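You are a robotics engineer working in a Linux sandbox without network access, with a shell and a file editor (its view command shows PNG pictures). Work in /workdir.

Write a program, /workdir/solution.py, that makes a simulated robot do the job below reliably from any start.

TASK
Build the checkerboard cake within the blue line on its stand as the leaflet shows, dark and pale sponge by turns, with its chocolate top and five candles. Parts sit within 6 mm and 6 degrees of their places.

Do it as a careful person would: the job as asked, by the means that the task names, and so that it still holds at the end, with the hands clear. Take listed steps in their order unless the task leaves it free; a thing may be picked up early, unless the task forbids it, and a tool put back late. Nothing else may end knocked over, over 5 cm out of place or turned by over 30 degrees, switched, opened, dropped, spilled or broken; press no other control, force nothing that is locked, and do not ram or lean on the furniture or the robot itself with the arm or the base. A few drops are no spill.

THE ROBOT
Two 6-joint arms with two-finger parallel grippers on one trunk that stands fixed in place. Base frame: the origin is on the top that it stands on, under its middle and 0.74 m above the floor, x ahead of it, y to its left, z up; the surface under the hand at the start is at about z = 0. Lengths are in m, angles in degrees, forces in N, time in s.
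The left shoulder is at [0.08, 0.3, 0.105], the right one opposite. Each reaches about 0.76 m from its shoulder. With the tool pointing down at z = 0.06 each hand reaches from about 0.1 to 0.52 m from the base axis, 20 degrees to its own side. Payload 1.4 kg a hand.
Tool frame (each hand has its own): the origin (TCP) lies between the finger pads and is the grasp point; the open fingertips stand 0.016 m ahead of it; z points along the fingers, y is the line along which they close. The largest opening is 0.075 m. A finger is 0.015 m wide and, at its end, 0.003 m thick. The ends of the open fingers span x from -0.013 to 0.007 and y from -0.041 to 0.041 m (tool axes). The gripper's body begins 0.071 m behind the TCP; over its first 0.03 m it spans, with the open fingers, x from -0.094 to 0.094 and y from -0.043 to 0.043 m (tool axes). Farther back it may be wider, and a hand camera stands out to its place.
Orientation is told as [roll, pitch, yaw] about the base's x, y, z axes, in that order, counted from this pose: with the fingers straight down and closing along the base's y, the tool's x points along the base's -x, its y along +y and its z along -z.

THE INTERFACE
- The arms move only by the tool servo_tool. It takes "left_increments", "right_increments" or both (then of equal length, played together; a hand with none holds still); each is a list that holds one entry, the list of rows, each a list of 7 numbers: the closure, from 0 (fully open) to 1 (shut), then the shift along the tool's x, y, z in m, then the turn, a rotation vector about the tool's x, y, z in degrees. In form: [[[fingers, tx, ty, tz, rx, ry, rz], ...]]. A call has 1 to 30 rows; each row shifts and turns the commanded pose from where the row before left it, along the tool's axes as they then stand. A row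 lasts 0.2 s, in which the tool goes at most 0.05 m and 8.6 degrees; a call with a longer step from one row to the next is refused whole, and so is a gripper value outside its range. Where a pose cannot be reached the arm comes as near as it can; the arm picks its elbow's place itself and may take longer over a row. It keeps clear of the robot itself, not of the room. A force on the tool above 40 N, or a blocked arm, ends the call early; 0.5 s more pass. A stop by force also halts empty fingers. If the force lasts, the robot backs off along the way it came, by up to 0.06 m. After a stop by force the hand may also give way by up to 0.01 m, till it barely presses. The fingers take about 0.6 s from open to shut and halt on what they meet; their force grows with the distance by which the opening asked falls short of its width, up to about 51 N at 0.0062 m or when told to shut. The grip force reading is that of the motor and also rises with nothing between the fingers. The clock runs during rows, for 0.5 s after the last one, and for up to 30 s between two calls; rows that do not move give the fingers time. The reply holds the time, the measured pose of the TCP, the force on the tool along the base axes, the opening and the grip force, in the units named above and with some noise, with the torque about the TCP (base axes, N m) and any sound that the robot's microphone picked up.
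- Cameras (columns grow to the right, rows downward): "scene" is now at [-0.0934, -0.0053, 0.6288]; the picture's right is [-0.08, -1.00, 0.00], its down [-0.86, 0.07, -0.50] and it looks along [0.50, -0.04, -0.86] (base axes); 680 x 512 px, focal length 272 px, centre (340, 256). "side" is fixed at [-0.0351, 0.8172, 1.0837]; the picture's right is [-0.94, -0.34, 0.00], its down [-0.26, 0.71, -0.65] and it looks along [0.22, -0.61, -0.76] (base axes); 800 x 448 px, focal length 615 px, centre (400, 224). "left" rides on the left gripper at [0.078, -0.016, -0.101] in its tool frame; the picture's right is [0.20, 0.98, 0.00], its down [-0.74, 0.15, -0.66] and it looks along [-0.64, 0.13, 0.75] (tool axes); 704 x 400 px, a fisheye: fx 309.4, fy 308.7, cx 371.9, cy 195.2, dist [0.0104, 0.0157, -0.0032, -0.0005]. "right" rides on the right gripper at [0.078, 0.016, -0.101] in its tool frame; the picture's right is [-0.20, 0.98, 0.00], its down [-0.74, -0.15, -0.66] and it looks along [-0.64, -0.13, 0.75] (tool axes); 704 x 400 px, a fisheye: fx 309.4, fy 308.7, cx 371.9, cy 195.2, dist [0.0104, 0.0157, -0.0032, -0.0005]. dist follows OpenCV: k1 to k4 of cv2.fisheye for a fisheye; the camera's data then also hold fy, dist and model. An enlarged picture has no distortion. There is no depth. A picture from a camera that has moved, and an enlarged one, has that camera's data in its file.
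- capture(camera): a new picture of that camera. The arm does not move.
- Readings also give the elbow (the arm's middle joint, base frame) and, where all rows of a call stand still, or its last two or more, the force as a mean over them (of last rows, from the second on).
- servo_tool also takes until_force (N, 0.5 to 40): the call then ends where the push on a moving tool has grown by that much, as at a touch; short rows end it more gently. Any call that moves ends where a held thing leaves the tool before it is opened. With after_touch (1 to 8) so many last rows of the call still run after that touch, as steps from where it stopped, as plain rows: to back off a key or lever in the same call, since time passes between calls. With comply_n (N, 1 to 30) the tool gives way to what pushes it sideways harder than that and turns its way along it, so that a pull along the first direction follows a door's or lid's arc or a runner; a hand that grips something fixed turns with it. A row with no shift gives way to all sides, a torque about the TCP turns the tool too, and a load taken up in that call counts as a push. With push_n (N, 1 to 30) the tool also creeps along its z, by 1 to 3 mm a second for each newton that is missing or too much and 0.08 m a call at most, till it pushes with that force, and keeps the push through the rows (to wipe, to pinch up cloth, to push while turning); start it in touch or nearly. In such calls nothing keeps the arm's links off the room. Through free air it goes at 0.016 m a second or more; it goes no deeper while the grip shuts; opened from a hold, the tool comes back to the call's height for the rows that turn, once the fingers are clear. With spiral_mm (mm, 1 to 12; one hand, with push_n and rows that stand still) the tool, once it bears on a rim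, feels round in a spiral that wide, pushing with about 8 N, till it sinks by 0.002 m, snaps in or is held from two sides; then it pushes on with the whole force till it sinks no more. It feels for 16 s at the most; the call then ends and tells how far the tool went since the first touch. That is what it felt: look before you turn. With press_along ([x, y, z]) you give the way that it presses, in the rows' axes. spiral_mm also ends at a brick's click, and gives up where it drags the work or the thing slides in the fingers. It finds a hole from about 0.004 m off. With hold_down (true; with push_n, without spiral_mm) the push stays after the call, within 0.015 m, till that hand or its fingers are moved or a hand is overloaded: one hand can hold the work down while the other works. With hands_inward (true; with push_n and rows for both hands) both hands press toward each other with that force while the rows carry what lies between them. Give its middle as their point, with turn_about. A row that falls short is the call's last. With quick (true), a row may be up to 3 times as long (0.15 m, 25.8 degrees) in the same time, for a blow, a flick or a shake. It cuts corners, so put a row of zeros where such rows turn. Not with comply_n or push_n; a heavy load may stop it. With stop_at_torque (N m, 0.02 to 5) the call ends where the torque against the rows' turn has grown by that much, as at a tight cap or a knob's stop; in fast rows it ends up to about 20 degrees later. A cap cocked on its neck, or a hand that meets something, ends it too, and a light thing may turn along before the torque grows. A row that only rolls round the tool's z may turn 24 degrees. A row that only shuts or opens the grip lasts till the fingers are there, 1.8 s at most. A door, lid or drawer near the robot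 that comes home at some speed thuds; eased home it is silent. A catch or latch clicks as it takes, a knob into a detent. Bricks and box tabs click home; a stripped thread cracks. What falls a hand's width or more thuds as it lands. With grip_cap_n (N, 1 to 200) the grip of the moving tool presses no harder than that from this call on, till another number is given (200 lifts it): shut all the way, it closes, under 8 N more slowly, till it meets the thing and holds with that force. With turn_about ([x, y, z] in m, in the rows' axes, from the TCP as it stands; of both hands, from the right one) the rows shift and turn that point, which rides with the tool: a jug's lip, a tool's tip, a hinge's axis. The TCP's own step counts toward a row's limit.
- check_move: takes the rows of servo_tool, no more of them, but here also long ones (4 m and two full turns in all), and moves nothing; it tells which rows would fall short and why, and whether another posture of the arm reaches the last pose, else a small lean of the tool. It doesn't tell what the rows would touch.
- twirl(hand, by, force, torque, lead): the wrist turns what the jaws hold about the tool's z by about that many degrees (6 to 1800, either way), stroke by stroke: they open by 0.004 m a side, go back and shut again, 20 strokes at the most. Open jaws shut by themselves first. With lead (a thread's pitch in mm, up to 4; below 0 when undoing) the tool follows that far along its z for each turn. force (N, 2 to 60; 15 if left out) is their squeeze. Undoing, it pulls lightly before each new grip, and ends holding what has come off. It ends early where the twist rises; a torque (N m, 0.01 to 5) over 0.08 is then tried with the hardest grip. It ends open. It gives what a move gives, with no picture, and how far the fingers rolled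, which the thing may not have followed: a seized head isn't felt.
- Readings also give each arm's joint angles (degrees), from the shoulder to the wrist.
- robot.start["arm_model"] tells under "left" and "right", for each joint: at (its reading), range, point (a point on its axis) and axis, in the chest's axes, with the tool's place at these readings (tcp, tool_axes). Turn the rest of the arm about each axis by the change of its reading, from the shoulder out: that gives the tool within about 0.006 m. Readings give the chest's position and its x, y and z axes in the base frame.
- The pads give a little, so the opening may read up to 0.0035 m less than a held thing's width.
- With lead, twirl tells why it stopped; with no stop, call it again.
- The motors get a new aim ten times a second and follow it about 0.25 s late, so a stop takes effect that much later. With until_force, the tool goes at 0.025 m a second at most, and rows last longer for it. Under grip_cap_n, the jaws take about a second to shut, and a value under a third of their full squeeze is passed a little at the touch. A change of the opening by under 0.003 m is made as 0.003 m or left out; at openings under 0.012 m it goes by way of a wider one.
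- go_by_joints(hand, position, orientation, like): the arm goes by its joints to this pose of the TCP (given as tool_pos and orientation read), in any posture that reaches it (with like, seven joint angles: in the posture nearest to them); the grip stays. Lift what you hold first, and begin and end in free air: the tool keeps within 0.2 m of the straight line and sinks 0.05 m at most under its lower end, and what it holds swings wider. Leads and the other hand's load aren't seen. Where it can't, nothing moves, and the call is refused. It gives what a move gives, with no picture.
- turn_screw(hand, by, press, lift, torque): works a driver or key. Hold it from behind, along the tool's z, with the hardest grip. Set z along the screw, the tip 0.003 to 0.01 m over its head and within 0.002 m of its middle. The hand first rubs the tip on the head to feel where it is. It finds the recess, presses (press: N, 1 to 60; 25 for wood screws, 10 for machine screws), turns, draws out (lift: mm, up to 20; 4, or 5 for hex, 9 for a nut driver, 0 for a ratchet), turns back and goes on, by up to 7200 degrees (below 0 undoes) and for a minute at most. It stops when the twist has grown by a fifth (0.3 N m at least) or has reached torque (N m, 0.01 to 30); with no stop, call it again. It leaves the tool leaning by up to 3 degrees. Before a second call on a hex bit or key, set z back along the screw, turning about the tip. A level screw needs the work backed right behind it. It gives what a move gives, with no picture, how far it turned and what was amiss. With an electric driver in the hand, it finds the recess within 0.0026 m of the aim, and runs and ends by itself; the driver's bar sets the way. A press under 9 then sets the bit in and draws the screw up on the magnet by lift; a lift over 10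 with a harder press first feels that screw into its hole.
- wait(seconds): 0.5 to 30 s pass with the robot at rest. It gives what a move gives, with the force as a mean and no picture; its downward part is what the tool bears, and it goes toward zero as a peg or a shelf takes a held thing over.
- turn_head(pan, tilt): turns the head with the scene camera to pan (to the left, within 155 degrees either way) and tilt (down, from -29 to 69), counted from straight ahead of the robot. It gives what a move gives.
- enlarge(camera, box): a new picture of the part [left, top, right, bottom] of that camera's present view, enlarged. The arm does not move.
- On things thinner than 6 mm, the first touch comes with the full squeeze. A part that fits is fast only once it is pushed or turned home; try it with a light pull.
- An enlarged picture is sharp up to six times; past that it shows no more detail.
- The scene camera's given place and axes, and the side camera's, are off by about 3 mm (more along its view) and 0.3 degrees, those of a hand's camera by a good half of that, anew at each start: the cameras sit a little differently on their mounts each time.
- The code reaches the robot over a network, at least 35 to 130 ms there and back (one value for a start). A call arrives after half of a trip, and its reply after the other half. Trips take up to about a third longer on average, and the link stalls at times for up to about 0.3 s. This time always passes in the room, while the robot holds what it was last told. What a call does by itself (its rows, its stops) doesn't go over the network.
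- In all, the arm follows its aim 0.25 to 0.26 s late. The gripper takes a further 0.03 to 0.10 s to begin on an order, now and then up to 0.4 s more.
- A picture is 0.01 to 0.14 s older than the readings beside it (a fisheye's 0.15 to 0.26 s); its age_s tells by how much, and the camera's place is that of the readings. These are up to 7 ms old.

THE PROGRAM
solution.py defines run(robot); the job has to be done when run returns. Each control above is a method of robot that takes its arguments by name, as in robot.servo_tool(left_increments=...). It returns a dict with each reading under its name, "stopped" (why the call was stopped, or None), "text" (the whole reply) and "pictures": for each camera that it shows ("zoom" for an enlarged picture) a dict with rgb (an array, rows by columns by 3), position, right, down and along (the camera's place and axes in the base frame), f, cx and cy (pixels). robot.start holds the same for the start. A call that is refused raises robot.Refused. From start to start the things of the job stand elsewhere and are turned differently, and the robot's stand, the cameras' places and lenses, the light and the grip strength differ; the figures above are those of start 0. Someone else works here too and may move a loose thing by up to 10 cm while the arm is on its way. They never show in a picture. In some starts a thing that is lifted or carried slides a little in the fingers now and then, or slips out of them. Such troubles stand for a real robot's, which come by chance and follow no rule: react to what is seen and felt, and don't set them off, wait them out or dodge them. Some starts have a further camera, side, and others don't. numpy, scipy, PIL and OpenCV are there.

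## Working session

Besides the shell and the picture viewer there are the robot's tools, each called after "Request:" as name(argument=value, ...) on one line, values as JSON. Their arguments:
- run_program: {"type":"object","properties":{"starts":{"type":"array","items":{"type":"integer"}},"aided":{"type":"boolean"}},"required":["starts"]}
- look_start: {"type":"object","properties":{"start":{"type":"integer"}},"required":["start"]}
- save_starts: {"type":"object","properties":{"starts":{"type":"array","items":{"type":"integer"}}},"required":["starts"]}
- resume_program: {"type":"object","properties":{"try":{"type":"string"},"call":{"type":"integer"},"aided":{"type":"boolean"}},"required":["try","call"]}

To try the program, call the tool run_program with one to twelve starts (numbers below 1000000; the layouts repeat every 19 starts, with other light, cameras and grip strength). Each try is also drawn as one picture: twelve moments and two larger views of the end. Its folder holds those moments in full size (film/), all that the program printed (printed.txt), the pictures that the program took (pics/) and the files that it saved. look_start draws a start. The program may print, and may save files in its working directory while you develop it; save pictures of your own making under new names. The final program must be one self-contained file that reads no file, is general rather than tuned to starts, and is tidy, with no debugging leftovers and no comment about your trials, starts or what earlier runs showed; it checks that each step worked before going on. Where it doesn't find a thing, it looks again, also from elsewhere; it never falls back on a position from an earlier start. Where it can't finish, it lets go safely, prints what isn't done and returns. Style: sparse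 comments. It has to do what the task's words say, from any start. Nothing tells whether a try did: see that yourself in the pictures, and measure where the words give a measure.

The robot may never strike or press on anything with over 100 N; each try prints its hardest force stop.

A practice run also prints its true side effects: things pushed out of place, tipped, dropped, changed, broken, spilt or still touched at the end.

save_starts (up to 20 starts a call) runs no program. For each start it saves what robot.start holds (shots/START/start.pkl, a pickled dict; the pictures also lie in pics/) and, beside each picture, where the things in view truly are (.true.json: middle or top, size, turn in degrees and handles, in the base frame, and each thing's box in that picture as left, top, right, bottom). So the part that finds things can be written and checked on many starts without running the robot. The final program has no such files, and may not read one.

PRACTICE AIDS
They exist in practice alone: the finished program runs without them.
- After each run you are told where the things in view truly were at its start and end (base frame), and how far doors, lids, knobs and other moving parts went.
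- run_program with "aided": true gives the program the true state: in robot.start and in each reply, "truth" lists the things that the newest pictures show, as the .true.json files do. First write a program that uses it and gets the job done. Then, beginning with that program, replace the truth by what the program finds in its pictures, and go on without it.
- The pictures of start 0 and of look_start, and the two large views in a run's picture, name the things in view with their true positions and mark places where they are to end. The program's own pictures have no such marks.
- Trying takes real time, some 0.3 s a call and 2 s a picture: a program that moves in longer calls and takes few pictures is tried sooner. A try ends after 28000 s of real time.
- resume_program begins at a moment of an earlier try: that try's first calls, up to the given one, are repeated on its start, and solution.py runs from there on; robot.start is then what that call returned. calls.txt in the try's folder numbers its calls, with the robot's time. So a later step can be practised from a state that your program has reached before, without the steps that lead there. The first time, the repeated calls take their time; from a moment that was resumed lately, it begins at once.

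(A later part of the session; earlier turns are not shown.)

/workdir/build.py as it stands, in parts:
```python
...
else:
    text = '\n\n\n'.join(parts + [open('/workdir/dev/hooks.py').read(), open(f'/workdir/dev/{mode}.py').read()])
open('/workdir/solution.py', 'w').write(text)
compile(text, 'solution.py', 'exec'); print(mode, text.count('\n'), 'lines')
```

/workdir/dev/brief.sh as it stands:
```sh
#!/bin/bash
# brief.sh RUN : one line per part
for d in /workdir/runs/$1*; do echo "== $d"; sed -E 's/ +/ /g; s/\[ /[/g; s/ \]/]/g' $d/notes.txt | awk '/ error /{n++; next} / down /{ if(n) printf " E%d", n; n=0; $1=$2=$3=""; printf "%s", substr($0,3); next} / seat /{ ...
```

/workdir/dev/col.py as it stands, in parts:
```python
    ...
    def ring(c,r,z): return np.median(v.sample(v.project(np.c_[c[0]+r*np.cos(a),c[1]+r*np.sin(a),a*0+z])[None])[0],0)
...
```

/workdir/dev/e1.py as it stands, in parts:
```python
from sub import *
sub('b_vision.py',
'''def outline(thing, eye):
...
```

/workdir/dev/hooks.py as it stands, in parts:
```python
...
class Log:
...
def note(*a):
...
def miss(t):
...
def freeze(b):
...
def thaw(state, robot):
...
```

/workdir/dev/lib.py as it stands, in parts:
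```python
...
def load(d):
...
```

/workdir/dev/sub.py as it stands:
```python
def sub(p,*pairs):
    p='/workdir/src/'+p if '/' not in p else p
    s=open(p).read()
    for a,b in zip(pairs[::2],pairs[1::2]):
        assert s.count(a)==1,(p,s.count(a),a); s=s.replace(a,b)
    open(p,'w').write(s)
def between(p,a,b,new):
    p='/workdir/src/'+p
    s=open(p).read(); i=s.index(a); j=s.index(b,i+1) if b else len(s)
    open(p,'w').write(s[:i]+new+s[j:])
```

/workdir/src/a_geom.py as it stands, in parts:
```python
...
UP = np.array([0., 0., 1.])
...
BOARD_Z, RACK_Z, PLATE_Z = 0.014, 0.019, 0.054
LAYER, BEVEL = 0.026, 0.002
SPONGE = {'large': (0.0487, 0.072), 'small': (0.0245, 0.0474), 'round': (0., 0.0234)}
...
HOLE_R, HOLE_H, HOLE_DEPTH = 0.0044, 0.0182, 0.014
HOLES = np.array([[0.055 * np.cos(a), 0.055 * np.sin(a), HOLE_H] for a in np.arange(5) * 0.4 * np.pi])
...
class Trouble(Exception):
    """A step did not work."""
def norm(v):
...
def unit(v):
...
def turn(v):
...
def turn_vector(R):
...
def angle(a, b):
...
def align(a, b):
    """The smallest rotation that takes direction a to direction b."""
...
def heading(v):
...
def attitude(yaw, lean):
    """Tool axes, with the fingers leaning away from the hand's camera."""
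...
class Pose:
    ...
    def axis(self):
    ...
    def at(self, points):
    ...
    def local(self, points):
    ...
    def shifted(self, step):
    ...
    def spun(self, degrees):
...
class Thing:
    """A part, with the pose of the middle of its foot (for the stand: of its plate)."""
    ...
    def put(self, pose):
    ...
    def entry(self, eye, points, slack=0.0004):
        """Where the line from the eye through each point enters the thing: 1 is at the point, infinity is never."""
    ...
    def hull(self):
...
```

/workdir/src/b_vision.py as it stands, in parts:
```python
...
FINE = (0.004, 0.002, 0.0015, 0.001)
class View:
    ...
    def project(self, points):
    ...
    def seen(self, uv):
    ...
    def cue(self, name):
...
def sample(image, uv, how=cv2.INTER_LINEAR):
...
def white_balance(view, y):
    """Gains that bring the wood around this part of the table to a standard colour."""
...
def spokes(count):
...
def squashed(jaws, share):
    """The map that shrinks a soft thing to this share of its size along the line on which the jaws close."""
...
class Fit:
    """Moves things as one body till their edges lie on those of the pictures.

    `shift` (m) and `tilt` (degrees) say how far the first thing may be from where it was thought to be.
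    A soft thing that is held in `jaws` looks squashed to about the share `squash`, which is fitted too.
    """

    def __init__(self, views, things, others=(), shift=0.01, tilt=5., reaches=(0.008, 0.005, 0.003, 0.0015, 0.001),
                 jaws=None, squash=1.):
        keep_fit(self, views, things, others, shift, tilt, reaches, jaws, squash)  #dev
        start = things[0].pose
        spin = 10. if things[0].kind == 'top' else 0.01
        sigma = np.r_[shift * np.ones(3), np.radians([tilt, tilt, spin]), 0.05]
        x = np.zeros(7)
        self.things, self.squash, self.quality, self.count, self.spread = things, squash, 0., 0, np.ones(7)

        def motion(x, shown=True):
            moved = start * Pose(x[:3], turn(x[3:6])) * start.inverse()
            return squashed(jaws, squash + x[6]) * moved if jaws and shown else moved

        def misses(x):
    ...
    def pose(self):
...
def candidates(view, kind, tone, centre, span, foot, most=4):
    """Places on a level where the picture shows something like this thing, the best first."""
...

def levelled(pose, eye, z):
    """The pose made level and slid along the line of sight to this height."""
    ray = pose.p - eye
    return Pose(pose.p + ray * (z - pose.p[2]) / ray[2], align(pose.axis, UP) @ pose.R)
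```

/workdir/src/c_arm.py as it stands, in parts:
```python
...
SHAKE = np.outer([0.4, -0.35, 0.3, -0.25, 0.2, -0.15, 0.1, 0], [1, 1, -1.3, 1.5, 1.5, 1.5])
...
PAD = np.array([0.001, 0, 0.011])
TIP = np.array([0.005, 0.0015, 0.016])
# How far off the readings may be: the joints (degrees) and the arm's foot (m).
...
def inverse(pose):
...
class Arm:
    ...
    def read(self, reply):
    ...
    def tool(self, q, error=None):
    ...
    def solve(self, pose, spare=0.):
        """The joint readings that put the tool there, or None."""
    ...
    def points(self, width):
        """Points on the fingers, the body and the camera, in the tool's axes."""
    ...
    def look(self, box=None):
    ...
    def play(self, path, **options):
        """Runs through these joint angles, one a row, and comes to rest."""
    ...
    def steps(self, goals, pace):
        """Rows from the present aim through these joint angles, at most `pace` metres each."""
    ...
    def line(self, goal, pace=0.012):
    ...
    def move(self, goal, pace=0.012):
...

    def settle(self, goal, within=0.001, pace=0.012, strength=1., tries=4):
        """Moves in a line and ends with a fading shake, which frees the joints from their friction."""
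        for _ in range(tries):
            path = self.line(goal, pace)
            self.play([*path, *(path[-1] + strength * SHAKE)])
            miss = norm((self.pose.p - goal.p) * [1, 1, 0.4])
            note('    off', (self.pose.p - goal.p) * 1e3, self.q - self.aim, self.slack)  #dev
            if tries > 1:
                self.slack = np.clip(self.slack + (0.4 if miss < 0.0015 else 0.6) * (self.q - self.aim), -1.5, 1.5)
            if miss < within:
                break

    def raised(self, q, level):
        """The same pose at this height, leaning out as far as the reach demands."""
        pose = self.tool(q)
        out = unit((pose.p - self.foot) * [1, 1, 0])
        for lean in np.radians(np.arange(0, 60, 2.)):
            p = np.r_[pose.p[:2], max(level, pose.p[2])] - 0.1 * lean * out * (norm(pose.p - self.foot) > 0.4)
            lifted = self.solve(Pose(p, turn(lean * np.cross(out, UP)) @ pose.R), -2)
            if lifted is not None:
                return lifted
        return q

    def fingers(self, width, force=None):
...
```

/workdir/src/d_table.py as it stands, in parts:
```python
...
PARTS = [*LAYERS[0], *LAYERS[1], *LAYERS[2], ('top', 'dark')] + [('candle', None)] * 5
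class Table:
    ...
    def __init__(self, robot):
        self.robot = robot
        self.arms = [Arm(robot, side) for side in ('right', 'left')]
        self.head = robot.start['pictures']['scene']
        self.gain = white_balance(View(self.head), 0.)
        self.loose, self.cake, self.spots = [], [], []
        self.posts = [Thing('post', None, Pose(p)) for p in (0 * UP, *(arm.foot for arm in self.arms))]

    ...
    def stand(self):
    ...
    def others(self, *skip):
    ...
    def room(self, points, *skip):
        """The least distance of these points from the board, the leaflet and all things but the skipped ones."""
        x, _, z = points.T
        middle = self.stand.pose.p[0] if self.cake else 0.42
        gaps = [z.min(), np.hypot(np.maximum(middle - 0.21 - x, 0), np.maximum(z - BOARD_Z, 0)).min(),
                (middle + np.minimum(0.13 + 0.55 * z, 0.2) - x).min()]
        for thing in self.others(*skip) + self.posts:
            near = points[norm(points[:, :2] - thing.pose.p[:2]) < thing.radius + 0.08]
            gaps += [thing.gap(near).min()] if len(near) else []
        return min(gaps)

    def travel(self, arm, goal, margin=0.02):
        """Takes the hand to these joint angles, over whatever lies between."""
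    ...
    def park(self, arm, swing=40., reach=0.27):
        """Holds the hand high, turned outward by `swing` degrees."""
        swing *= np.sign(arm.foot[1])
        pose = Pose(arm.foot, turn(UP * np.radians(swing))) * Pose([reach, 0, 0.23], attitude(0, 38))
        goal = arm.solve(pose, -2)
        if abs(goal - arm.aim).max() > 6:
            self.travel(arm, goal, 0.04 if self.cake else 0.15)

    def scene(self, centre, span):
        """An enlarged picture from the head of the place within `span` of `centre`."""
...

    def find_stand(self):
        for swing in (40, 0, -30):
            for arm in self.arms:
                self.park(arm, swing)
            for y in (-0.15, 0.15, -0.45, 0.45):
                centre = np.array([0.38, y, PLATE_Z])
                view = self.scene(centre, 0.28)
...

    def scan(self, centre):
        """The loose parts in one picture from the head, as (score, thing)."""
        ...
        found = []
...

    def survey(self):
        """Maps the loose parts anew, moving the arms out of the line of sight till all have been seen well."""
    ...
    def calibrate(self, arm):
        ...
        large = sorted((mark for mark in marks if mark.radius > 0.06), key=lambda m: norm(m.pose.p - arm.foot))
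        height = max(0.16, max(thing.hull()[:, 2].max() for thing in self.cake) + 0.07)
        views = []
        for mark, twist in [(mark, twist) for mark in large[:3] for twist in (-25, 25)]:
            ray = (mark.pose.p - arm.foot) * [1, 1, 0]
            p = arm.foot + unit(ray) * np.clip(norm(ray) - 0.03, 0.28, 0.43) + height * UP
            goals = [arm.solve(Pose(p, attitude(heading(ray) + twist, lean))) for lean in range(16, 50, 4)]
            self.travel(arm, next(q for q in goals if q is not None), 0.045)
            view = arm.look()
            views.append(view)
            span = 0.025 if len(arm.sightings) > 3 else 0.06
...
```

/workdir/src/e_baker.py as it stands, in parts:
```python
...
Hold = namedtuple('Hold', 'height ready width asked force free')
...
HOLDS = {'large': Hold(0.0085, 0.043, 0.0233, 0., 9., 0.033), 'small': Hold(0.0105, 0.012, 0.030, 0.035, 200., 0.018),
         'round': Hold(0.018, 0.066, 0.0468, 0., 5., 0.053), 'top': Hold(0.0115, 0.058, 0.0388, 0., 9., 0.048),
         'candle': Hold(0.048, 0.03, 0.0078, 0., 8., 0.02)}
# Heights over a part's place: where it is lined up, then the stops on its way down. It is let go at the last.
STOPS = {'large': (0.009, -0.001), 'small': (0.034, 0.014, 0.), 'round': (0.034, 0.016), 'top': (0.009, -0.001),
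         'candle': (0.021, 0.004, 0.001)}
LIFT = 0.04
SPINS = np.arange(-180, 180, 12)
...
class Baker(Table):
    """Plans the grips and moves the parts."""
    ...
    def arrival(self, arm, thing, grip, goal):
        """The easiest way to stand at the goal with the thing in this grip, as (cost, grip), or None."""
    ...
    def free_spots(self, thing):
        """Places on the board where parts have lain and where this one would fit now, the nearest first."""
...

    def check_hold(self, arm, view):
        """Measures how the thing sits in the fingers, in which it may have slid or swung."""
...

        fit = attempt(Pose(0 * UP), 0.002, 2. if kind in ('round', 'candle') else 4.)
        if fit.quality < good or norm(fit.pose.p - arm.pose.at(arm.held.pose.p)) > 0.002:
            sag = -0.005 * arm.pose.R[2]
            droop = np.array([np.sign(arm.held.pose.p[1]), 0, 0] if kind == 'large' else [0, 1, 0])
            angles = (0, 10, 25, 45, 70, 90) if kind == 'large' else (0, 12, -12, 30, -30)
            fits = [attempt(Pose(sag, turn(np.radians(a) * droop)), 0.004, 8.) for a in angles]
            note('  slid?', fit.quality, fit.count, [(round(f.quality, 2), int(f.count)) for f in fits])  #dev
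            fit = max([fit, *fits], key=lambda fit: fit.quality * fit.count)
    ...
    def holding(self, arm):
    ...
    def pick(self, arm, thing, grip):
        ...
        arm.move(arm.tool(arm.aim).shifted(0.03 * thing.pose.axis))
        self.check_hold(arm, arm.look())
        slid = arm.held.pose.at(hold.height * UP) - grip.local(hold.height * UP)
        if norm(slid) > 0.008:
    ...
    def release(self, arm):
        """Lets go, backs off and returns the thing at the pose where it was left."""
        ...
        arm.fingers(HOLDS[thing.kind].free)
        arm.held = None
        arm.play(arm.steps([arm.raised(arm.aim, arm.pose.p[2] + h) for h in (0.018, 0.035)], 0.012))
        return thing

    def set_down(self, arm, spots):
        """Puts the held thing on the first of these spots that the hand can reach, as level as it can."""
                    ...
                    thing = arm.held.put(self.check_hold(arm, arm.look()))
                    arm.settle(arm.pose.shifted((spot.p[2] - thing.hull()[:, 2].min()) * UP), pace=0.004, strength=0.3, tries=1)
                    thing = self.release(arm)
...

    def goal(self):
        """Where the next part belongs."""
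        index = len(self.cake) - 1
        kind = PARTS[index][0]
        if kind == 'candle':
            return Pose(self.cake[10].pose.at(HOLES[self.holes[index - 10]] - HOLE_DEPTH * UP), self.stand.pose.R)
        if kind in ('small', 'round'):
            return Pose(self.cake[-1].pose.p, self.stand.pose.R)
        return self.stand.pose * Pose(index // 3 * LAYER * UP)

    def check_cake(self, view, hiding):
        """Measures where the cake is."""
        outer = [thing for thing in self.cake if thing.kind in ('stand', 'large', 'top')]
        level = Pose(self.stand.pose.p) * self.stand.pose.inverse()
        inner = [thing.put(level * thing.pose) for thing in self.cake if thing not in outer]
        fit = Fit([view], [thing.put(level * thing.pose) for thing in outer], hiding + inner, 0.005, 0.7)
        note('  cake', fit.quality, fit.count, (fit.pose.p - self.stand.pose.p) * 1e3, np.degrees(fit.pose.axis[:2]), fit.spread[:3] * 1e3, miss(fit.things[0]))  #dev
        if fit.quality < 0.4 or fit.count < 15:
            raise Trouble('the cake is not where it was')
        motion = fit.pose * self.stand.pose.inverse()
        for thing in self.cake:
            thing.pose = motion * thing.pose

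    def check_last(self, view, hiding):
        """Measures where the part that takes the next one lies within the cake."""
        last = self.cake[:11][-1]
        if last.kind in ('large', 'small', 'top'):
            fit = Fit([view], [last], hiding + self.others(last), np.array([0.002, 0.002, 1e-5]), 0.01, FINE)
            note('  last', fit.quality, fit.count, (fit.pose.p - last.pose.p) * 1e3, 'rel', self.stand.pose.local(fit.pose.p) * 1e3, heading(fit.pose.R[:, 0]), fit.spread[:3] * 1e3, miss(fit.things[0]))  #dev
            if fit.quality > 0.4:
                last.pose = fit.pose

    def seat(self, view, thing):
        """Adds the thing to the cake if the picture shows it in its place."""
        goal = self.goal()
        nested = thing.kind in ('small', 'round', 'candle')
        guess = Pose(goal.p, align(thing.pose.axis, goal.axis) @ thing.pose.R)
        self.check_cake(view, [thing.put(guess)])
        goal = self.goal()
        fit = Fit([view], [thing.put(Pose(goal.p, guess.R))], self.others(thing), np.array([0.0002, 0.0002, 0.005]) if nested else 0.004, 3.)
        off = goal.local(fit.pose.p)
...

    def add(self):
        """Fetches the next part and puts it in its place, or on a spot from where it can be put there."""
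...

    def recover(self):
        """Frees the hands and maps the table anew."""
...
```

```bash
cd /workdir/dev; cat > e2.py <<'E'
from sub import *
sub('c_arm.py','TIP = np.array([0.005, 0.0015, 0.016])','TIP = np.array([0.006, 0.0015, 0.016])',
'''    def settle(self, goal, within=0.001, pace=0.012, strength=1., tries=4):
        """Moves in a line and ends with a fading shake, which frees the joints from their friction."""
        for _ in range(tries):
            path = self.line(goal, pace)
            self.play([*path, *(path[-1] + strength * SHAKE)])
''','''    def settle(self, goal, within=0.001):
        """Moves in a line and ends with a fading shake, which frees the joints from their friction."""
        for _ in range(4):
            path = self.line(goal)
            self.play([*path, *(path[-1] + SHAKE)])
''',
'''            if tries > 1:
                self.slack = np.clip(self.slack + (0.4 if miss < 0.0015 else 0.6) * (self.q - self.aim), -1.5, 1.5)
            if miss < within:
                break
''','''            self.slack = np.clip(self.slack + (0.4 if miss < 0.0015 else 0.6) * (self.q - self.aim), -1.5, 1.5)
            if miss < within:
                break

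    def ease(self, step, sway=0., pace=0.002, shake=0.5):
        """Shifts the tool slowly, with a tremble against friction and a circling that lets a part find its hole."""
        start, count = self.tool(self.aim), int(norm(step) / pace) + 1
        path = []
        for k in range(1, count + 7):
            size = min(k / 2, 1, (count + 6 - k) / 6)
            shift = min(k / count, 1) * step + size * sway * spokes(5)[k % 5]
            path.append(self.reach(start.shifted(shift)) + size * shake * SHAKE[0] * (-1) ** k)
        self.play(path)
        note('    eased', (self.pose.p - start.p - step) * 1e3, self.q - self.aim)  #dev
''')
sub('b_vision.py',
'''    A soft thing that is held in `jaws` looks squashed to about the share `squash`, which is fitted too.
''','''    A soft thing that is held in `jaws` looks squashed to about the share `squash`, which is fitted too.
''' ,
'np.radians([tilt, tilt, spin]), 0.05]','np.radians([tilt, tilt, spin]), 12 * np.max(shift)]',
'''def levelled(''','''def colour_share(view, thing, others):
    """How much of the sponge's upper face has its colour in the picture."""
    r, R = SPONGE[thing.kind]
    P = thing.pose.at(np.concatenate([rho * spokes(40) + LAYER * UP for rho in np.linspace(r + 0.005, R - 0.005, 4)]))
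    uv = view.project(P)
    shown = view.seen(uv) & np.all([other.entry(view.eye, P) >= 1 for other in (thing, *others)], 0)
    return 1 - ((sample(view.cue(thing.tone), uv) < 0.3) & shown).sum() / max(shown.sum(), 1)


def levelled(''')
between('d_table.py','    def find_stand(self):','    def scan(self','''    def inspect(self, arm, point, twist=0.):
        """A picture of this point from the hand, held well above it."""
        ray = (point - arm.foot) * [1, 1, 0]
        height = max(0.16, max(thing.hull()[:, 2].max() for thing in self.cake) + 0.07)
        for reach in np.arange(np.clip(norm(ray) - 0.035, 0.28, 0.45), 0.2, -0.02):
            for lean in range(16, 50, 4):
                goal = arm.solve(Pose(arm.foot + unit(ray) * reach + height * UP, attitude(heading(ray) + twist, lean)))
                if goal is not None:
                    self.travel(arm, goal, 0.035)
                    return arm.look()
        raise Trouble(f'the {arm.side} hand cannot get a view')

    def fit_cake(self, view, place, hiding=(), shift=0.005):
        """Fits the outside of the cake, thought to stand level at this place, to the picture."""
        level = Pose(place) * self.stand.pose.inverse()
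        outer, inner = [], list(hiding)
        for thing in self.cake:
            (outer if thing.kind in ('stand', 'large', 'top') else inner).append(thing.put(level * thing.pose))
        return Fit([view], outer, inner, shift, 0.7)

    def move_cake(self, pose):
        motion = pose * self.stand.pose.inverse()
        for thing in self.cake:
            thing.pose = motion * thing.pose

    def find_cake(self):
        """Finds the stand, and what is on it, from the head."""
        for swing in (40, 0, -30):
            for arm in self.arms:
                self.park(arm, swing)
            for y in (0, 0.3, -0.3, 0.6):
                centre = np.array([0.38, self.stand.pose.p[1] + y, PLATE_Z])
                view = self.scene(centre, 0.28)
                places = [p for _, p in candidates(view, 'stand', None, centre, 0.25, PLATE_Z)]
                for place in [self.stand.pose.p] * self.found + places:
                    fit = self.fit_cake(view, place, shift=0.015)
                    note('  stand', fit.quality, fit.count, fit.pose.p * 1e3)  #dev
                    if fit.quality > 0.6 and fit.count > 80:
                        self.move_cake(levelled(fit.pose, view.eye, PLATE_Z))
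                        self.gain, self.found = white_balance(view, fit.pose.p[1]), True
                        return
        raise Trouble('the stand is nowhere to be seen')

''')
sub('d_table.py',
'''        self.loose, self.cake, self.spots = [], [], []
''','''        self.loose, self.spots = [], []
        self.cake, self.found = [Thing('stand', None, Pose([0.42, -0.15, PLATE_Z]))], False
''',
"middle = self.stand.pose.p[0] if self.cake else 0.42","middle = self.stand.pose.p[0]",
"0.04 if self.cake else 0.15","0.04 if self.found else 0.15",
'''        height = max(0.16, max(thing.hull()[:, 2].max() for thing in self.cake) + 0.07)
        views = []
''','''        views = []
''',
'''            ray = (mark.pose.p - arm.foot) * [1, 1, 0]
            p = arm.foot + unit(ray) * np.clip(norm(ray) - 0.03, 0.28, 0.43) + height * UP
            goals = [arm.solve(Pose(p, attitude(heading(ray) + twist, lean))) for lean in range(16, 50, 4)]
            self.travel(arm, next(q for q in goals if q is not None), 0.045)
            view = arm.look()
''','''            view = self.inspect(arm, mark.pose.p, twist)
''')
between('e_baker.py','    def goal(self):','    def add(self)','''    def goal(self):
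        """Where the next part belongs. The candles go in from the far side on."""
        index, level = len(self.cake) - 1, self.stand.pose.R
        kind = PARTS[index][0]
        if kind == 'candle':
            holes = self.cake[10].pose.at(HOLES - HOLE_DEPTH * UP)
            foot = min((arm.foot for arm in self.arms), key=lambda foot: norm(foot - self.stand.pose.p))
            empty = [hole for hole in holes if all(norm(hole - candle.pose.p) > 0.02 for candle in self.cake[11:])]
            return Pose(max(empty, key=lambda hole: norm(hole - foot)), level)
        if kind in ('small', 'round'):
            return Pose(self.cake[-1].pose.p, level)
        return self.stand.pose * Pose(index // 3 * LAYER * UP)

    def check_cake(self, view, hiding):
        """Measures where the cake is, and where the part that takes the next one lies within it."""
        fit = self.fit_cake(view, self.stand.pose.p, hiding)
        note('  cake', fit.quality, fit.count, (fit.pose.p - self.stand.pose.p) * 1e3, np.degrees(fit.pose.axis[:2]), fit.spread[:3] * 1e3, miss(fit.things[0]))  #dev
        if fit.quality < 0.4:
            raise Trouble('the cake is not where it was')
        self.move_cake(fit.pose)
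        last = self.cake[:11][-1]
        if last.kind in ('large', 'small', 'top'):
            fit = Fit([view], [last], hiding + self.others(last), np.array([0.002, 0.002, 1e-5]), 0.01, FINE)
            note('  last', fit.quality, fit.count, (fit.pose.p - last.pose.p) * 1e3, 'rel', self.stand.pose.local(fit.pose.p) * 1e3, heading(fit.pose.R[:, 0]), fit.spread[:3] * 1e3, miss(fit.things[0]))  #dev
            if fit.quality > 0.4:
                last.pose = fit.pose

    def top_layer(self):
        """The sponges that are open to view."""
        return self.cake[(len(self.cake) - 2) // 3 * 3 + 1:] if 1 < len(self.cake) < 11 else []

    def seat(self, view):
        """Adds the next part to the cake if the picture shows it in its place."""
        kind, tone = PARTS[len(self.cake) - 1]
        goal, nested = self.goal(), kind in ('small', 'round', 'candle')
        shift = np.array([0.0003, 0.0003, 0.005]) if nested else 0.004
        fit = Fit([view], [Thing(kind, tone, goal)], self.others(), shift, 3.)
        off = goal.local(fit.pose.p)
        askew = max(angle(fit.pose.axis, goal.axis), abs(heading(goal.R.T @ fit.pose.R[:, 0])))
        thing = fit.things[0].put(Pose(goal.at(off * [1, 1, 0]), align(fit.pose.axis, goal.axis) @ fit.pose.R))
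        self.cake.append(thing)
        shares = [colour_share(view, part, self.others(part)) for part in self.top_layer()]
        note('  seat', fit.quality, fit.count, off * 1e3, askew, np.array(shares) * 100, miss(fit.things[0]))  #dev
        if fit.quality > (0.25 if nested else 0.5) and abs(off).max() < 0.004 and askew < 4.5 and min(shares, default=1) > 0.9:
            return True
        self.cake.pop()
        return False

    def measure(self, arm):
        """The poses of the held part and of its place, from one picture."""
        view = arm.look()
        held = self.check_hold(arm, view)
        self.check_cake(view, [arm.held.put(squashed(arm.pose, arm.squash) * held)])
        return held, self.goal().shifted(self.offset)  #dev
        return held, self.goal()

    def line_up(self, arm, hover):
        kind = arm.held.kind
        within = 0.0005 if kind in ('round', 'candle') else 0.0009
        for attempt in range(7):
            held, goal = self.measure(arm)
            error = goal.local(held.p) - hover * UP
            R = goal.spun(72 * round(heading(held.R[:, 0]) / 72)).R if kind == 'top' else align(held.axis, goal.axis) @ held.R
            askew = np.degrees(norm(turn_vector(held.R.T @ R)))
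            note(' error', error * 1e3, askew)  #dev
            if norm(error[:2]) < within * (1 + attempt / 6) and abs(error[2]) < 0.003 and askew < 1.5 + attempt / 6:
                return held, goal
            arm.settle(Pose(goal.at(hover * UP), R) * arm.held.pose.inverse(), 0.8 * within)
        raise Trouble(f'the {arm.held} cannot be lined up')

    def lower(self, arm, held, goal):
        """Lowers the lined-up part and tells whether it can be let go there."""
        kind = arm.held.kind
        _, *stops = STOPS[kind]
        for stop in stops + 2 * stops[-1:]:
            height = stop
            if kind == 'round':
                # The fingertips must be able to open above the ring.
                tips = held.local(arm.pose.at(arm.points(arm.width)))[:, 2].min()
                height = max(stop, LAYER + 0.004 - tips)
            arm.ease((height - goal.local(held.p)[2]) * goal.axis, *EASE[kind])
            held, goal = self.measure(arm)
            above = goal.local(held.p)[2] - height
            note(' down', (goal.local(held.p) - height * UP) * 1e3, angle(held.axis, goal.axis), height * 1e3)  #dev
            if above > 0.006 or angle(held.axis, goal.axis) > 6 or height > stop + 0.008:
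                return False
            if stop == stops[-1] and -0.002 < above < 0.0035:
                return True
        return False

    def place(self, arm):
        hover, *stops = STOPS[arm.held.kind]
        goal = self.goal()
        way = self.arrival(arm, arm.held, arm.held.pose.inverse(), goal.shifted((max(stops[-1], 0) + 0.003) * UP))
        if not way:
            raise Trouble(f'the {arm.held} cannot be put in its place as it is held')
        self.travel(arm, arm.reach((goal * way[1]).shifted((hover + 0.018) * UP)))
        for _ in range(4):
            if self.lower(arm, *self.line_up(arm, hover)):
                thing = self.release(arm)
                self.loose.append(thing)
                view = self.inspect(arm, goal.p)
                self.loose.remove(thing)
                self.check_cake(view, [thing.put(self.goal())])
                if not self.seat(view):
                    raise Trouble(f'the {thing} has not stayed in its place')
                return
            lift = hover + 0.004 - self.goal().local(arm.pose.at(arm.held.pose.p))[2]
            arm.move(arm.tool(arm.aim).shifted(max(lift, 0.005) * UP))
        raise Trouble(f'the {arm.held} does not go down into its place')

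''')
between('e_baker.py','    def recover(self):',None,'''    def free_hands(self):
        for arm in self.arms:
            if arm.held and self.holding(arm):
                self.set_down(arm, self.free_spots(arm.held.put(arm.pose * arm.held.pose)))
            elif arm.held or arm.pose.p[2] < 0.06:
                self.back_off(arm)

    def review(self):
        """Compares the record of the cake with a close picture from the head."""
        view = self.scene(self.stand.pose.p + 0.05 * UP, 0.14)
        self.loose = []
        fit = self.fit_cake(view, self.stand.pose.p)
        if fit.quality > 0.5:
            self.move_cake(levelled(fit.pose, view.eye, PLATE_Z))
        for part in self.top_layer():
            note('  review', part, colour_share(view, part, self.others(part)))  #dev
            if colour_share(view, part, self.others(part)) < 0.5:
                del self.cake[self.cake.index(part):]
                break
        for candle in self.cake[11:]:
            fit = Fit([view], [candle], self.others(candle), 0.002, 3.)
            note('  review', fit.quality, fit.count, (fit.pose.p - candle.pose.p) * 1e3, angle(fit.pose.axis, UP))  #dev
            if fit.quality < 0.15:
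                self.cake.remove(candle)
        if not self.done:
            self.seat(view)

    def take_stock(self):
        """Frees the hands and finds out how things stand."""
        self.free_hands()
        self.find_cake()
        self.review()
        if not self.done:
            self.survey()

    @property
    def done(self):
        return len(self.cake) > len(PARTS)
''')
sub('e_baker.py',
"'round': Hold(0.018,","'round': Hold(0.0195,",
'''STOPS = {'large': (0.009, -0.001), 'small': (0.034, 0.014, 0.), 'round': (0.034, 0.016), 'top': (0.009, -0.001),
         'candle': (0.021, 0.004, 0.001)}
''','''STOPS = {'large': (0.009, -0.001), 'small': (0.033, 0.016, 0.001), 'round': (0.031, 0.013), 'top': (0.009, -0.001),
         'candle': (0.019, 0.003)}
EASE = {'large': (0., 0.002), 'small': (0., 0.002), 'round': (0.002, 0.0008), 'top': (0., 0.002), 'candle': (0., 0.001)}
''',
'''    def check_hold(self, arm, view):''','''    def check_hold(self, arm, view, first=False):''',
'''        fit = attempt(Pose(0 * UP), 0.002, 2. if kind in ('round', 'candle') else 4.)
        if fit.quality < good or norm(fit.pose.p - arm.pose.at(arm.held.pose.p)) > 0.002:
''','''        steady = kind in ('round', 'candle') and not first
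        fit = attempt(Pose(0 * UP), *((0.0006, 2.) if steady else (0.002, 4.)))
        if fit.quality < good or norm(fit.pose.p - arm.pose.at(arm.held.pose.p)) > 0.002:
''',
'''            fits = [attempt(Pose(sag, turn(np.radians(a) * droop)), 0.004, 8.) for a in angles]
''','''            fits = [attempt(Pose(sag * (a == 0 or kind == 'large'), turn(np.radians(a) * droop)), 0.003, 8.) for a in angles]
''',
"(0, 12, -12, 30, -30)","(0, 8, -8, 20, -20, 35, -35)",
"        self.check_hold(arm, arm.look())\n        slid","        self.check_hold(arm, arm.look(), True)\n        slid",
'''        arm.held = None
        arm.play(arm.steps([arm.raised(arm.aim, arm.pose.p[2] + h) for h in (0.018, 0.035)], 0.012))
        return thing
''','''        self.back_off(arm)
        return thing

    def back_off(self, arm):
        arm.held = None
        arm.play(arm.steps([arm.raised(arm.aim, arm.pose.p[2] + h) for h in (0.018, 0.035)], 0.012))
''',
'''arm.settle(arm.pose.shifted((spot.p[2] - thing.hull()[:, 2].min()) * UP), pace=0.004, strength=0.3, tries=1)''',
'''arm.ease((spot.p[2] - thing.hull()[:, 2].min()) * UP, pace=0.003)''')
E
python3 e2.py
cat > ../src/z_run.py <<'E'
def run(robot):
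    baker = Baker(robot)
    for _ in range(14):
        try:
            baker.take_stock()
            if baker.done:
                print('The cake is finished.')
                return
            while not baker.done:
                baker.add()
        except (Trouble, robot.Refused) as trouble:
            print(f'Setback: {trouble}.')
    try:
        baker.free_hands()
        for arm in baker.arms:
            baker.park(arm)
    except (Trouble, robot.Refused) as trouble:
        print(f'The hands could not be cleared: {trouble}.')
    print('Not done:', ', '.join(str(Thing(*part, None)) for part in PARTS[len(baker.cake) - 1:]) or 'the last check')
E
cat > x_full.py <<'E'
@guarded
def run(robot):
    robot = Log(robot)
    b = Baker(robot); b.offset = np.zeros(3)
    for _ in range(7):
        try:
            b.take_stock()
            if b.done:
                print('finished'); note('END'); return
            while not b.done:
                freeze(b); b.add()
        except Trouble as e:
            note('TROUBLE', e); print(len(b.cake) - 1, e)
    print('gave up')
E
cd ..; python3 build.py x_full; sed -n '/def check_hold/,/def holding/p' src/e_baker.py
```

```text
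x_full 1340 lines
    def check_hold(self, arm, view, first=False):
        """Measures how the thing sits in the fingers, in which it may have slid or swung."""
        kind = arm.held.kind
        jaws = arm.pose if kind in ('large', 'round') else None
        good = 0.35 if kind == 'candle' else 0.75

        def attempt(change, shift, tilt):
            held = arm.held.put(arm.pose * Pose(PAD) * change * Pose(-PAD) * arm.held.pose)
            return Fit([view], [held], self.others(), shift, tilt, jaws=jaws, squash=arm.squash)

        steady = kind in ('round', 'candle') and not first
        fit = attempt(Pose(0 * UP), *((0.0006, 2.) if steady else (0.002, 4.)))
        if fit.quality < good or norm(fit.pose.p - arm.pose.at(arm.held.pose.p)) > 0.002:
            sag = -0.005 * arm.pose.R[2]
            droop = np.array([np.sign(arm.held.pose.p[1]), 0, 0] if kind == 'large' else [0, 1, 0])
            angles = (0, 10, 25, 45, 70, 90) if kind == 'large' else (0, 8, -8, 20, -20, 35, -35)
            fits = [attempt(Pose(sag * (a == 0 or kind == 'large'), turn(np.radians(a) * droop)), 0.003, 8.) for a in angles]
            note('  slid?', fit.quality, fit.count, [(round(f.quality, 2), int(f.count)) for f in fits])  #dev
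            fit = max([fit, *fits], key=lambda fit: fit.quality * fit.count)
        note('  held', fit.quality, fit.count, (arm.pose.local(fit.pose.p) - arm.held.pose.p) * 1e3, np.degrees(fit.pose.axis[:2]), fit.spread[:3] * 1e3, arm.width * 1e3, fit.squash, miss(fit.things[0]))  #dev
        if fit.quality < 0.5 * good or fit.count < 15:
            raise Trouble(f'the {arm.held} is not seen in the hand')
        arm.held.pose, arm.squash = arm.pose.inverse() * fit.pose, fit.squash
        return fit.pose

    def holding(self, arm):
```

Request:
run_program(starts=[15,10], aided=true)

```text
start 15: the program ran to its end; ended at 430 s after 228 calls; force stops 0; side effects: none; picture: runs/018_start15/film.png
truly, at the start (base frame, m): cake stand middle [0.417, -0.27, 0.034], turned -90.0 degrees; chocolate sponge round middle [0.312, -0.43, 0.027], turned -90.0 degrees; small vanilla sponge ring middle [0.247, -0.65, 0.027], turned -180.0 degrees; large chocolate sponge ring middle [0.454, 0.09, 0.027], turned -90.0 degrees; vanilla sponge round middle [0.397, -0.43, 0.027], turned -90.0 degrees; small chocolate sponge ring middle [0.15, -0.486, 0.013], turned 105.0 degrees; large vanilla sponge ring middle [0.29, 0.09, 0.027], turned -90.0 degrees; chocolate sponge round middle [0.481, -0.452, 0.027], turned -139.0 degrees; small vanilla sponge ring middle [0.292, -0.07, 0.027], turned -90.0 degrees; large chocolate sponge ring middle [0.452, -0.075, 0.027], turned -90.0 degrees; chocolate cake top middle [0.442, -0.6, 0.026], turned -90.0 degrees; birthday candle middle [0.244, -0.19, 0.054], turned -90.0 degrees; birthday candle middle [0.244, -0.235, 0.054], turned -90.0 degrees; birthday candle middle [0.244, -0.28, 0.054], turned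 -90.0 degrees; birthday candle middle [0.244, -0.325, 0.054], turned -90.0 degrees; birthday candle middle [0.244, -0.37, 0.054], turned -90.0 degrees
truly, at the end (base frame, m): cake stand middle [0.417, -0.27, 0.034], turned -90.0 degrees; chocolate sponge round middle [0.413, -0.271, 0.067], turned -66.0 degrees; small vanilla sponge ring middle [0.414, -0.271, 0.067], turned -119.0 degrees; large chocolate sponge ring middle [0.454, 0.09, 0.027], turned -90.0 degrees; vanilla sponge round middle [0.397, -0.43, 0.027], turned -90.0 degrees; small chocolate sponge ring middle [0.418, -0.268, 0.093], turned 167.0 degrees; large vanilla sponge ring middle [0.418, -0.269, 0.093], turned -135.0 degrees; chocolate sponge round middle [0.481, -0.452, 0.027], turned -139.0 degrees; small vanilla sponge ring middle [0.292, -0.07, 0.027], turned -90.0 degrees; large chocolate sponge ring middle [0.415, -0.27, 0.067], turned -109.0 degrees; chocolate cake top middle [0.442, -0.6, 0.026], turned -90.0 degrees; birthday candle middle [0.244, -0.19, 0.054], turned -90.0 degrees; birthday candle middle [0.244, -0.235, 0.054], turned -90.0 degrees; birthday candle middle [0.244, -0.28, 0.054], turned -90.0 degrees; birthday candle middle [0.244, -0.325, 0.054], turned -90.0 degrees; birthday candle middle [0.244, -0.37, 0.054], turned -90.0 degrees
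2 no dark round is within reach
5 no pale round is within reach
5 no pale round is within reach
5 no pale round is within reach
5 no pale round is within reach
5 no pale round is within reach
5 no pale round is within reach
gave up

start 10: the program ran to its end; ended at 245 s after 135 calls; force stops 0; side effects: none; picture: runs/018_start10/film.png
truly, at the start (base frame, m): cake stand middle [0.417, -0.07, 0.034], turned -90.0 degrees; chocolate sponge round middle [0.312, -0.23, 0.027], turned -90.0 degrees; small vanilla sponge ring middle [0.277, -0.455, 0.027], turned -90.0 degrees; large chocolate sponge ring middle [0.454, 0.29, 0.027], turned -90.0 degrees; vanilla sponge round middle [0.382, -0.23, 0.027], turned 1.0 degrees; small chocolate sponge ring middle [0.201, -0.332, 0.025], turned 89.0 degrees; large vanilla sponge ring middle [0.29, 0.29, 0.027], turned -90.0 degrees; chocolate sponge round middle [0.479, -0.252, 0.027], turned -166.0 degrees; small vanilla sponge ring middle [0.292, 0.13, 0.027], turned -90.0 degrees; large chocolate sponge ring middle [0.452, 0.125, 0.027], turned -90.0 degrees; chocolate cake top middle [0.442, -0.4, 0.026], turned -90.0 degrees; birthday candle middle [0.244, 0.01, 0.054], turned -90.0 degrees; birthday candle middle [0.244, -0.035, 0.054], turned -90.0 degrees; birthday candle middle [0.244, -0.08, 0.054], turned -90.0 degrees; birthday candle middle [0.244, -0.125, 0.054], turned -90.0 degrees; birthday candle middle [0.244, -0.17, 0.054], turned -90.0 degrees
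truly, at the end (base frame, m): cake stand middle [0.417, -0.07, 0.034], turned -90.0 degrees; chocolate sponge round middle [0.312, -0.23, 0.027], turned -90.0 degrees; small vanilla sponge ring middle [0.277, -0.455, 0.027], turned -90.0 degrees; large chocolate sponge ring middle [0.417, -0.071, 0.067], turned -123.0 degrees; vanilla sponge round middle [0.382, -0.23, 0.027], turned 1.0 degrees; small chocolate sponge ring middle [0.201, -0.332, 0.025], turned 89.0 degrees; large vanilla sponge ring middle [0.29, 0.29, 0.027], turned -90.0 degrees; chocolate sponge round middle [0.479, -0.252, 0.027], turned -166.0 degrees; small vanilla sponge ring middle [0.418, -0.071, 0.067], turned -102.0 degrees; large chocolate sponge ring middle [0.452, 0.125, 0.027], turned -90.0 degrees; chocolate cake top middle [0.442, -0.4, 0.026], turned -90.0 degrees; birthday candle middle [0.244, 0.01, 0.054], turned -90.0 degrees; birthday candle middle [0.244, -0.035, 0.054], turned -90.0 degrees; birthday candle middle [0.244, -0.08, 0.054], turned -90.0 degrees; birthday candle middle [0.244, -0.125, 0.054], turned -90.0 degrees; birthday candle middle [0.244, -0.17, 0.054], turned -90.0 degrees
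2 no dark round is within reach
2 no dark round is within reach
2 no dark round is within reach
2 no dark round is within reach
2 no dark round is within reach
2 no dark round is within reach
2 no dark round is within reach
gave up
```

```bash
cd /workdir; bash dev/brief.sh 018 400; sed -E 's/ +/ /g' runs/018_start15/notes.txt | grep -E 'tips|calibrated|stand|review|survey|eased| seat' | cut -c1-170 | head -50
```

```text
== /workdir/runs/018_start10
  seat 0.0 0.0 [0. 0. 0.] 0.0 [0.] | true [452. 125. 27.] t0 
c12 p9 [35s cpu 8] dark large ring left 1.61 slid? E2 [2.1 -0. 0.9] 2.18 -1.0  seat 0.98 166.0 [-0.4 -0.7 0.8] 0.69 [100.] | true [417. -71. 67.] t0 
c47 p23 [188s cpu 13] pale small ring left 0.82 slid? E3 [0.7 -0.3 -0.6] 0.34 16.0 slid? [0.8 -0.7 0.3] 0.19 1.0  seat 0.93 100.73 [0.1 0.1 0.6] 0.04 [100. 100.] | true [418. -71. 67.] t0 
  c74 p33 TROUBLE no dark round is within reach  seat 0.0 0.0 [0. -0. -0.] 0.0 [100. 100. 0.] | true [479. -252. 27.] t0 
  c85 p38 TROUBLE no dark round is within reach  seat 0.0 0.0 [0. 0. -0.] 0.0 [100. 100. 0.] | true [479. -252. 27.] t0 
  c95 p43 TROUBLE no dark round is within reach  seat 0.0 0.0 [0. 0. -0.] 0.0 [100. 100. 0.] | true [479. -252. 27.] t0 
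  c105 p48 TROUBLE no dark round is within reach  seat 0.0 0.0 [-0. 0. 0.] 0.0 [100. 100. 0.] | true [479. -252. 27.] t0 
  c115 p53 TROUBLE no dark round is within reach  seat 0.0 0.0 [-0. -0. 0.] 0.0 [100. 100. 0.] | true [479. -252. 27.] t0 
  c125 p58 TROUBLE no dark round is within reach  seat 0.0 0.0 [-0. -0. 0.] 0.0 [100. 100. 0.] | true [479. -252. 27.] t0 
  c135 p63 TROUBLE no dark round is within reach
== /workdir/runs/018_start15
  seat 0.0 0.0 [0. 0. 0.] 0.0 [0.] | true [452. -75. 27.] t0 
c16 p10 [53s cpu 9] dark large ring right 1.0 slid? E2 [-1.6 -0.7 1.8] 0.83 -1.0  seat 0.96 163.0 [-2.3 -0.5 0.2] 0.12 [100.] | true [415. -270. 67.] t0 
c50 p24 [183s cpu 15] pale small ring right 0.02 slid? E3 [0.1 -0.3 2.3] 0.27 16.0 slid? [0.2 -0.3 0.1] 0.32 1.0  seat 0.91 120.63 [-0. -0.2 0.7] 1.16 [100. 100.] | true [416. -271. 67.] t0 
  c78 p34 TROUBLE no dark round is within reach  seat 0.0 0.0 [0. 0. 0.] 0.0 [100. 100. 0.] | true [312. -430. 27.] t0 
c93 p40 [385s cpu 31] dark round right 0.35 slid? slid? slid? slid? E5 [-1.3 -0.2 1.7] 2.15 14.77  seat 0.78 45.21 [-0.1 -0.1 0.4] 2.69 [100. 100. 100.] | true [413. -271. 67.] t0 
c124 p51 [505s cpu 35] pale large ring right 0.02 slid? E4 [0.1 0.9 2.2] 0.16 -1.0  seat 0.84 114.29 [0.3 1.1 0.5] 0.33 [100.] | true [418. -269. 93.] t0 
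c149 p61 [597s cpu 37] dark small ring right 0.02 slid? E3 [-0.7 0.3 -0.] 0.28 16.0 [-1.4 0.4 1.2] 1.98 1.0  seat 0.63 60.38 [-0.3 -0. 1.2] 2.05 [100. 100.] | true [418. -268. 93.] t0 
  c177 p71 TROUBLE no pale round is within reach  seat 0.0 0.0 [-0. -0. -0.] 0.0 [100. 100. 23.1] | true [397. -430. 27.] t0 
  c188 p76 TROUBLE no pale round is within reach  seat 0.0 0.0 [0. 0. 0.] 0.0 [100. 100. 21.9] | true [397. -430. 27.] t0 
  c198 p81 TROUBLE no pale round is within reach  seat 0.0 0.0 [0. 0. 0.] 0.0 [100. 100. 23.1] | true [397. -430. 27.] t0 
  c208 p86 TROUBLE no pale round is within reach  seat 0.0 0.0 [-0. 0. 0.] 0.0 [100. 100. 23.1] | true [397. -430. 27.] t0 
  c218 p91 TROUBLE no pale round is within reach  seat 0.0 0.0 [0. 0. 0.] 0.0 [100. 100. 23.8] | true [397. -430. 27.] t0 
  c228 p96 TROUBLE no pale round is within reach
c4 p5 stand 0.91 135.89 [ 416.5 -272.2 54.9]
c6 p6 seat 0.0 0.0 [0. 0. 0.] 0.0 [0.] | true [452. -75. 27.] t0 miss [ -34.7 -196.7 40. ]
c8 p7 survey 0 5 81.95
c10 p8 survey 1 3 81.95
c12 p9 survey 2 2 81.95
c15 p10 survey 3 0 81.95
c18 p11 learn stand 0.69 77.54 [-2.8 6.4 -2.9] [ 1.2 -1.9]
c20 p12 learn stand 0.69 87.77 [-1.2 -0.5 1.6] [ 0.2 -0.2]
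c28 p16 tips [-1.8 -0.7 1.5] [np.float64(0.16), np.float64(0.16)]
c28 p16 calibrated right [ 0.6 0.1 -0.8 0. -2.1 0.6 -3.1 1.3 0.4]
c45 p22 eased [-0.8 0. 0.4] [-0. -0.1 0.1 0.1 0.1 -0.1]
c50 p24 seat 0.96 163.0 [-2.3 -0.5 0.2] 0.12 [100.] | true [ 415. -270. 67.] t0 miss [ 1. -3. -0.1]
c71 p31 eased [-0.4 -0.5 2.1] [-0.1 -0.3 -0.1 0.2 0. -0. ]
c73 p32 eased [ 0.8 -0.2 2.1] [-0. -0.2 -0.3 0.2 -0.1 -0.2]
c78 p34 seat 0.91 120.63 [-0. -0.2 0.7] 1.16 [100. 100.] | true [ 416. -271. 67.] t0 miss [ 0.1 -2.2 0.9]
c81 p35 stand 0.79 187.93 [ 417.5 -271.8 54.4]
c83 p36 review dark large ring 1.0
c83 p36 review pale small ring 1.0
c83 p36 seat 0.0 0.0 [0. 0. 0.] 0.0 [100. 100. 0.] | true [ 312. -430. 27.] t0 miss [103.5 157.7 40. ]
c85 p37 survey 0 4 86.92
c87 p38 survey 1 2 86.92
c89 p39 survey 2 1 86.92
c92 p40 survey 3 0 86.92
c119 p49 eased [ 0.5 -0.1 -0.4] [-0. 0.1 -0. -0.1 0.1 -0. ]
c124 p51 seat 0.78 45.21 [-0.1 -0.1 0.4] 2.69 [100. 100. 100.] | true [ 413. -271. 67.] t0 miss [ 3.6 -1.5 0.2]
c144 p59 eased [0.6 0.8 2.9] [ 0. -0.3 -0.3 0.2 0.1 -0.2]
c149 p61 seat 0.84 114.29 [0.3 1.1 0.5] 0.33 [100.] | true [ 418. -269. 93.] t0 miss [ 0.5 -2.5 0.1]
c170 p68 eased [-0. 0.3 -0.8] [ 0. 0.2 -0.1 0.1 0.1 0. ]
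c172 p69 eased [0.2 0.2 0.2] [ 0. -0.1 0.1 -0.2 -0. -0.1]
c177 p71 seat 0.63 60.38 [-0.3 -0. 1.2] 2.05 [100. 100.] | true [ 418. -268. 93.] t0 miss [ 0.6 -2.7 1.3]
c180 p72 stand 0.9 260.21 [ 417.2 -271.6 55. ]
c182 p73 review pale large ring 1.0
c182 p73 review dark small ring 1.0
c182 p73 seat 0.0 0.0 [-0. -0. -0.] 0.0 [100. 100. 23.1] | true [ 397. -430. 27.] t0 miss [ 20.8 159.5 66. ]
c184 p74 survey 0 2 84.63
c186 p75 survey 1 1 84.63
c188 p76 survey 2 0 84.63
c190 p77 stand 0.9 259.22 [ 417.2 -271.5 55. ]
c192 p78 review pale large ring 1.0
c192 p78 review dark small ring 1.0
c192 p78 seat 0.0 0.0 [0. 0. 0.] 0.0 [100. 100. 21.9] | true [ 397. -430. 27.] t0 miss [ 20.7 159.5 66. ]
c194 p79 survey 0 2 87.83
c196 p80 survey 1 1 87.83
c198 p81 survey 2 0 87.83
c200 p82 stand 0.91 264.38 [ 417.2 -271.5 55.2]
c202 p83 review pale large ring 1.0
c202 p83 review dark small ring 1.0
c202 p83 seat 0.0 0.0 [0. 0. 0.] 0.0 [100. 100. 23.1] | true [ 397. -430. 27.] t0 miss [ 20.7 159.6 66. ]
c204 p84 survey 0 2 87.43
c206 p85 survey 1 1 87.43
```

```bash
cd /workdir/dev; cat > e3.py <<'E'
from sub import *
sub('e_baker.py',"'round': (0.031, 0.013)","'round': (0.031, 0.016)",
"'large': (0.009, -0.001), 'small'","'large': (0.007, -0.001), 'small'","'top': (0.009, -0.001)","'top': (0.007, -0.001)",
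"""            arm.ease((height - goal.local(held.p)[2]) * goal.axis, *EASE[kind])
""","""            arm.ease(goal.at(height * UP) - held.p, *EASE[kind])
""",
"""            above = goal.local(held.p)[2] - height
""","""            *aside, above = goal.local(held.p) - height * UP
""",
"""            if above > 0.006 or angle(held.axis, goal.axis) > 6 or height > stop + 0.008:
""","""            if above > 0.006 or norm(aside) > 0.002 or angle(held.axis, goal.axis) > 6 or height > stop + 0.005:
""","'round': (0.002, 0.0008)","'round': (0.0015, 0.0008)")
sub('/workdir/build.py',"""open(f'/workdir/dev/{mode}.py').read()])
""","""open(f'/workdir/dev/{mode}.py').read()])
    if len(sys.argv) > 2:
        import pickle, base64
        f = open(glob.glob(f'/workdir/runs/{sys.argv[2]}*/log.pkl')[0], 'rb'); states = []
        try:
            while True:
                e = pickle.load(f)
                if e[1] == 'note:state': states.append((e[0], e[2]['state']))
        except EOFError: pass
        print([(n, len(s['cake']) - 1) for n, s in states])
        text += f'RESUME = {base64.b64encode(pickle.dumps(dict(states)[int(sys.argv[3])]))!r}\\n'
""")
E
python3 e3.py
cat >> hooks.py <<'E'
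RESUME = None
def begin(robot):
    import base64
    b = thaw(pickle.loads(base64.b64decode(RESUME)), robot) if RESUME else Baker(robot)
    b.offset = np.zeros(3)
    return b
E
cat > x_full.py <<'E'
@guarded
def run(robot):
    robot = Log(robot)
    b = begin(robot); last = []
    for k in range(9):
        try:
            if k or not RESUME: b.take_stock()
            if b.done:
                print('finished'); note('END'); return
            while not b.done:
                freeze(b); b.add()
        except Trouble as e:
            note('TROUBLE', e); print(len(b.cake) - 1, e)
            last.append((len(b.cake), str(e)))
            if last[-3:] == [last[-1]] * 3: break
    print('gave up')
E
cd ..; python3 build.py x_full 018_start15 177; head -5 runs/018_start15/calls.txt | cut -c1-200; sed -n 175,180p runs/018_start15/calls.txt | cut -c1-150
```

```text
[(16, 0), (50, 1), (78, 2), (93, 2), (124, 3), (149, 4), (177, 5), (188, 5), (198, 5), (208, 5), (218, 5), (228, 5)]
x_full 1349 lines
1 4.1 s servo_tool
2 7.7 s servo_tool
3 8.8 s turn_head
4 8.9 s enlarge
5 10.3 s turn_head
175 349.3 s servo_tool
176 350.8 s servo_tool
177 350.9 s capture
178 356.9 s servo_tool
179 358.2 s turn_head
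180 358.2 s enlarge
```

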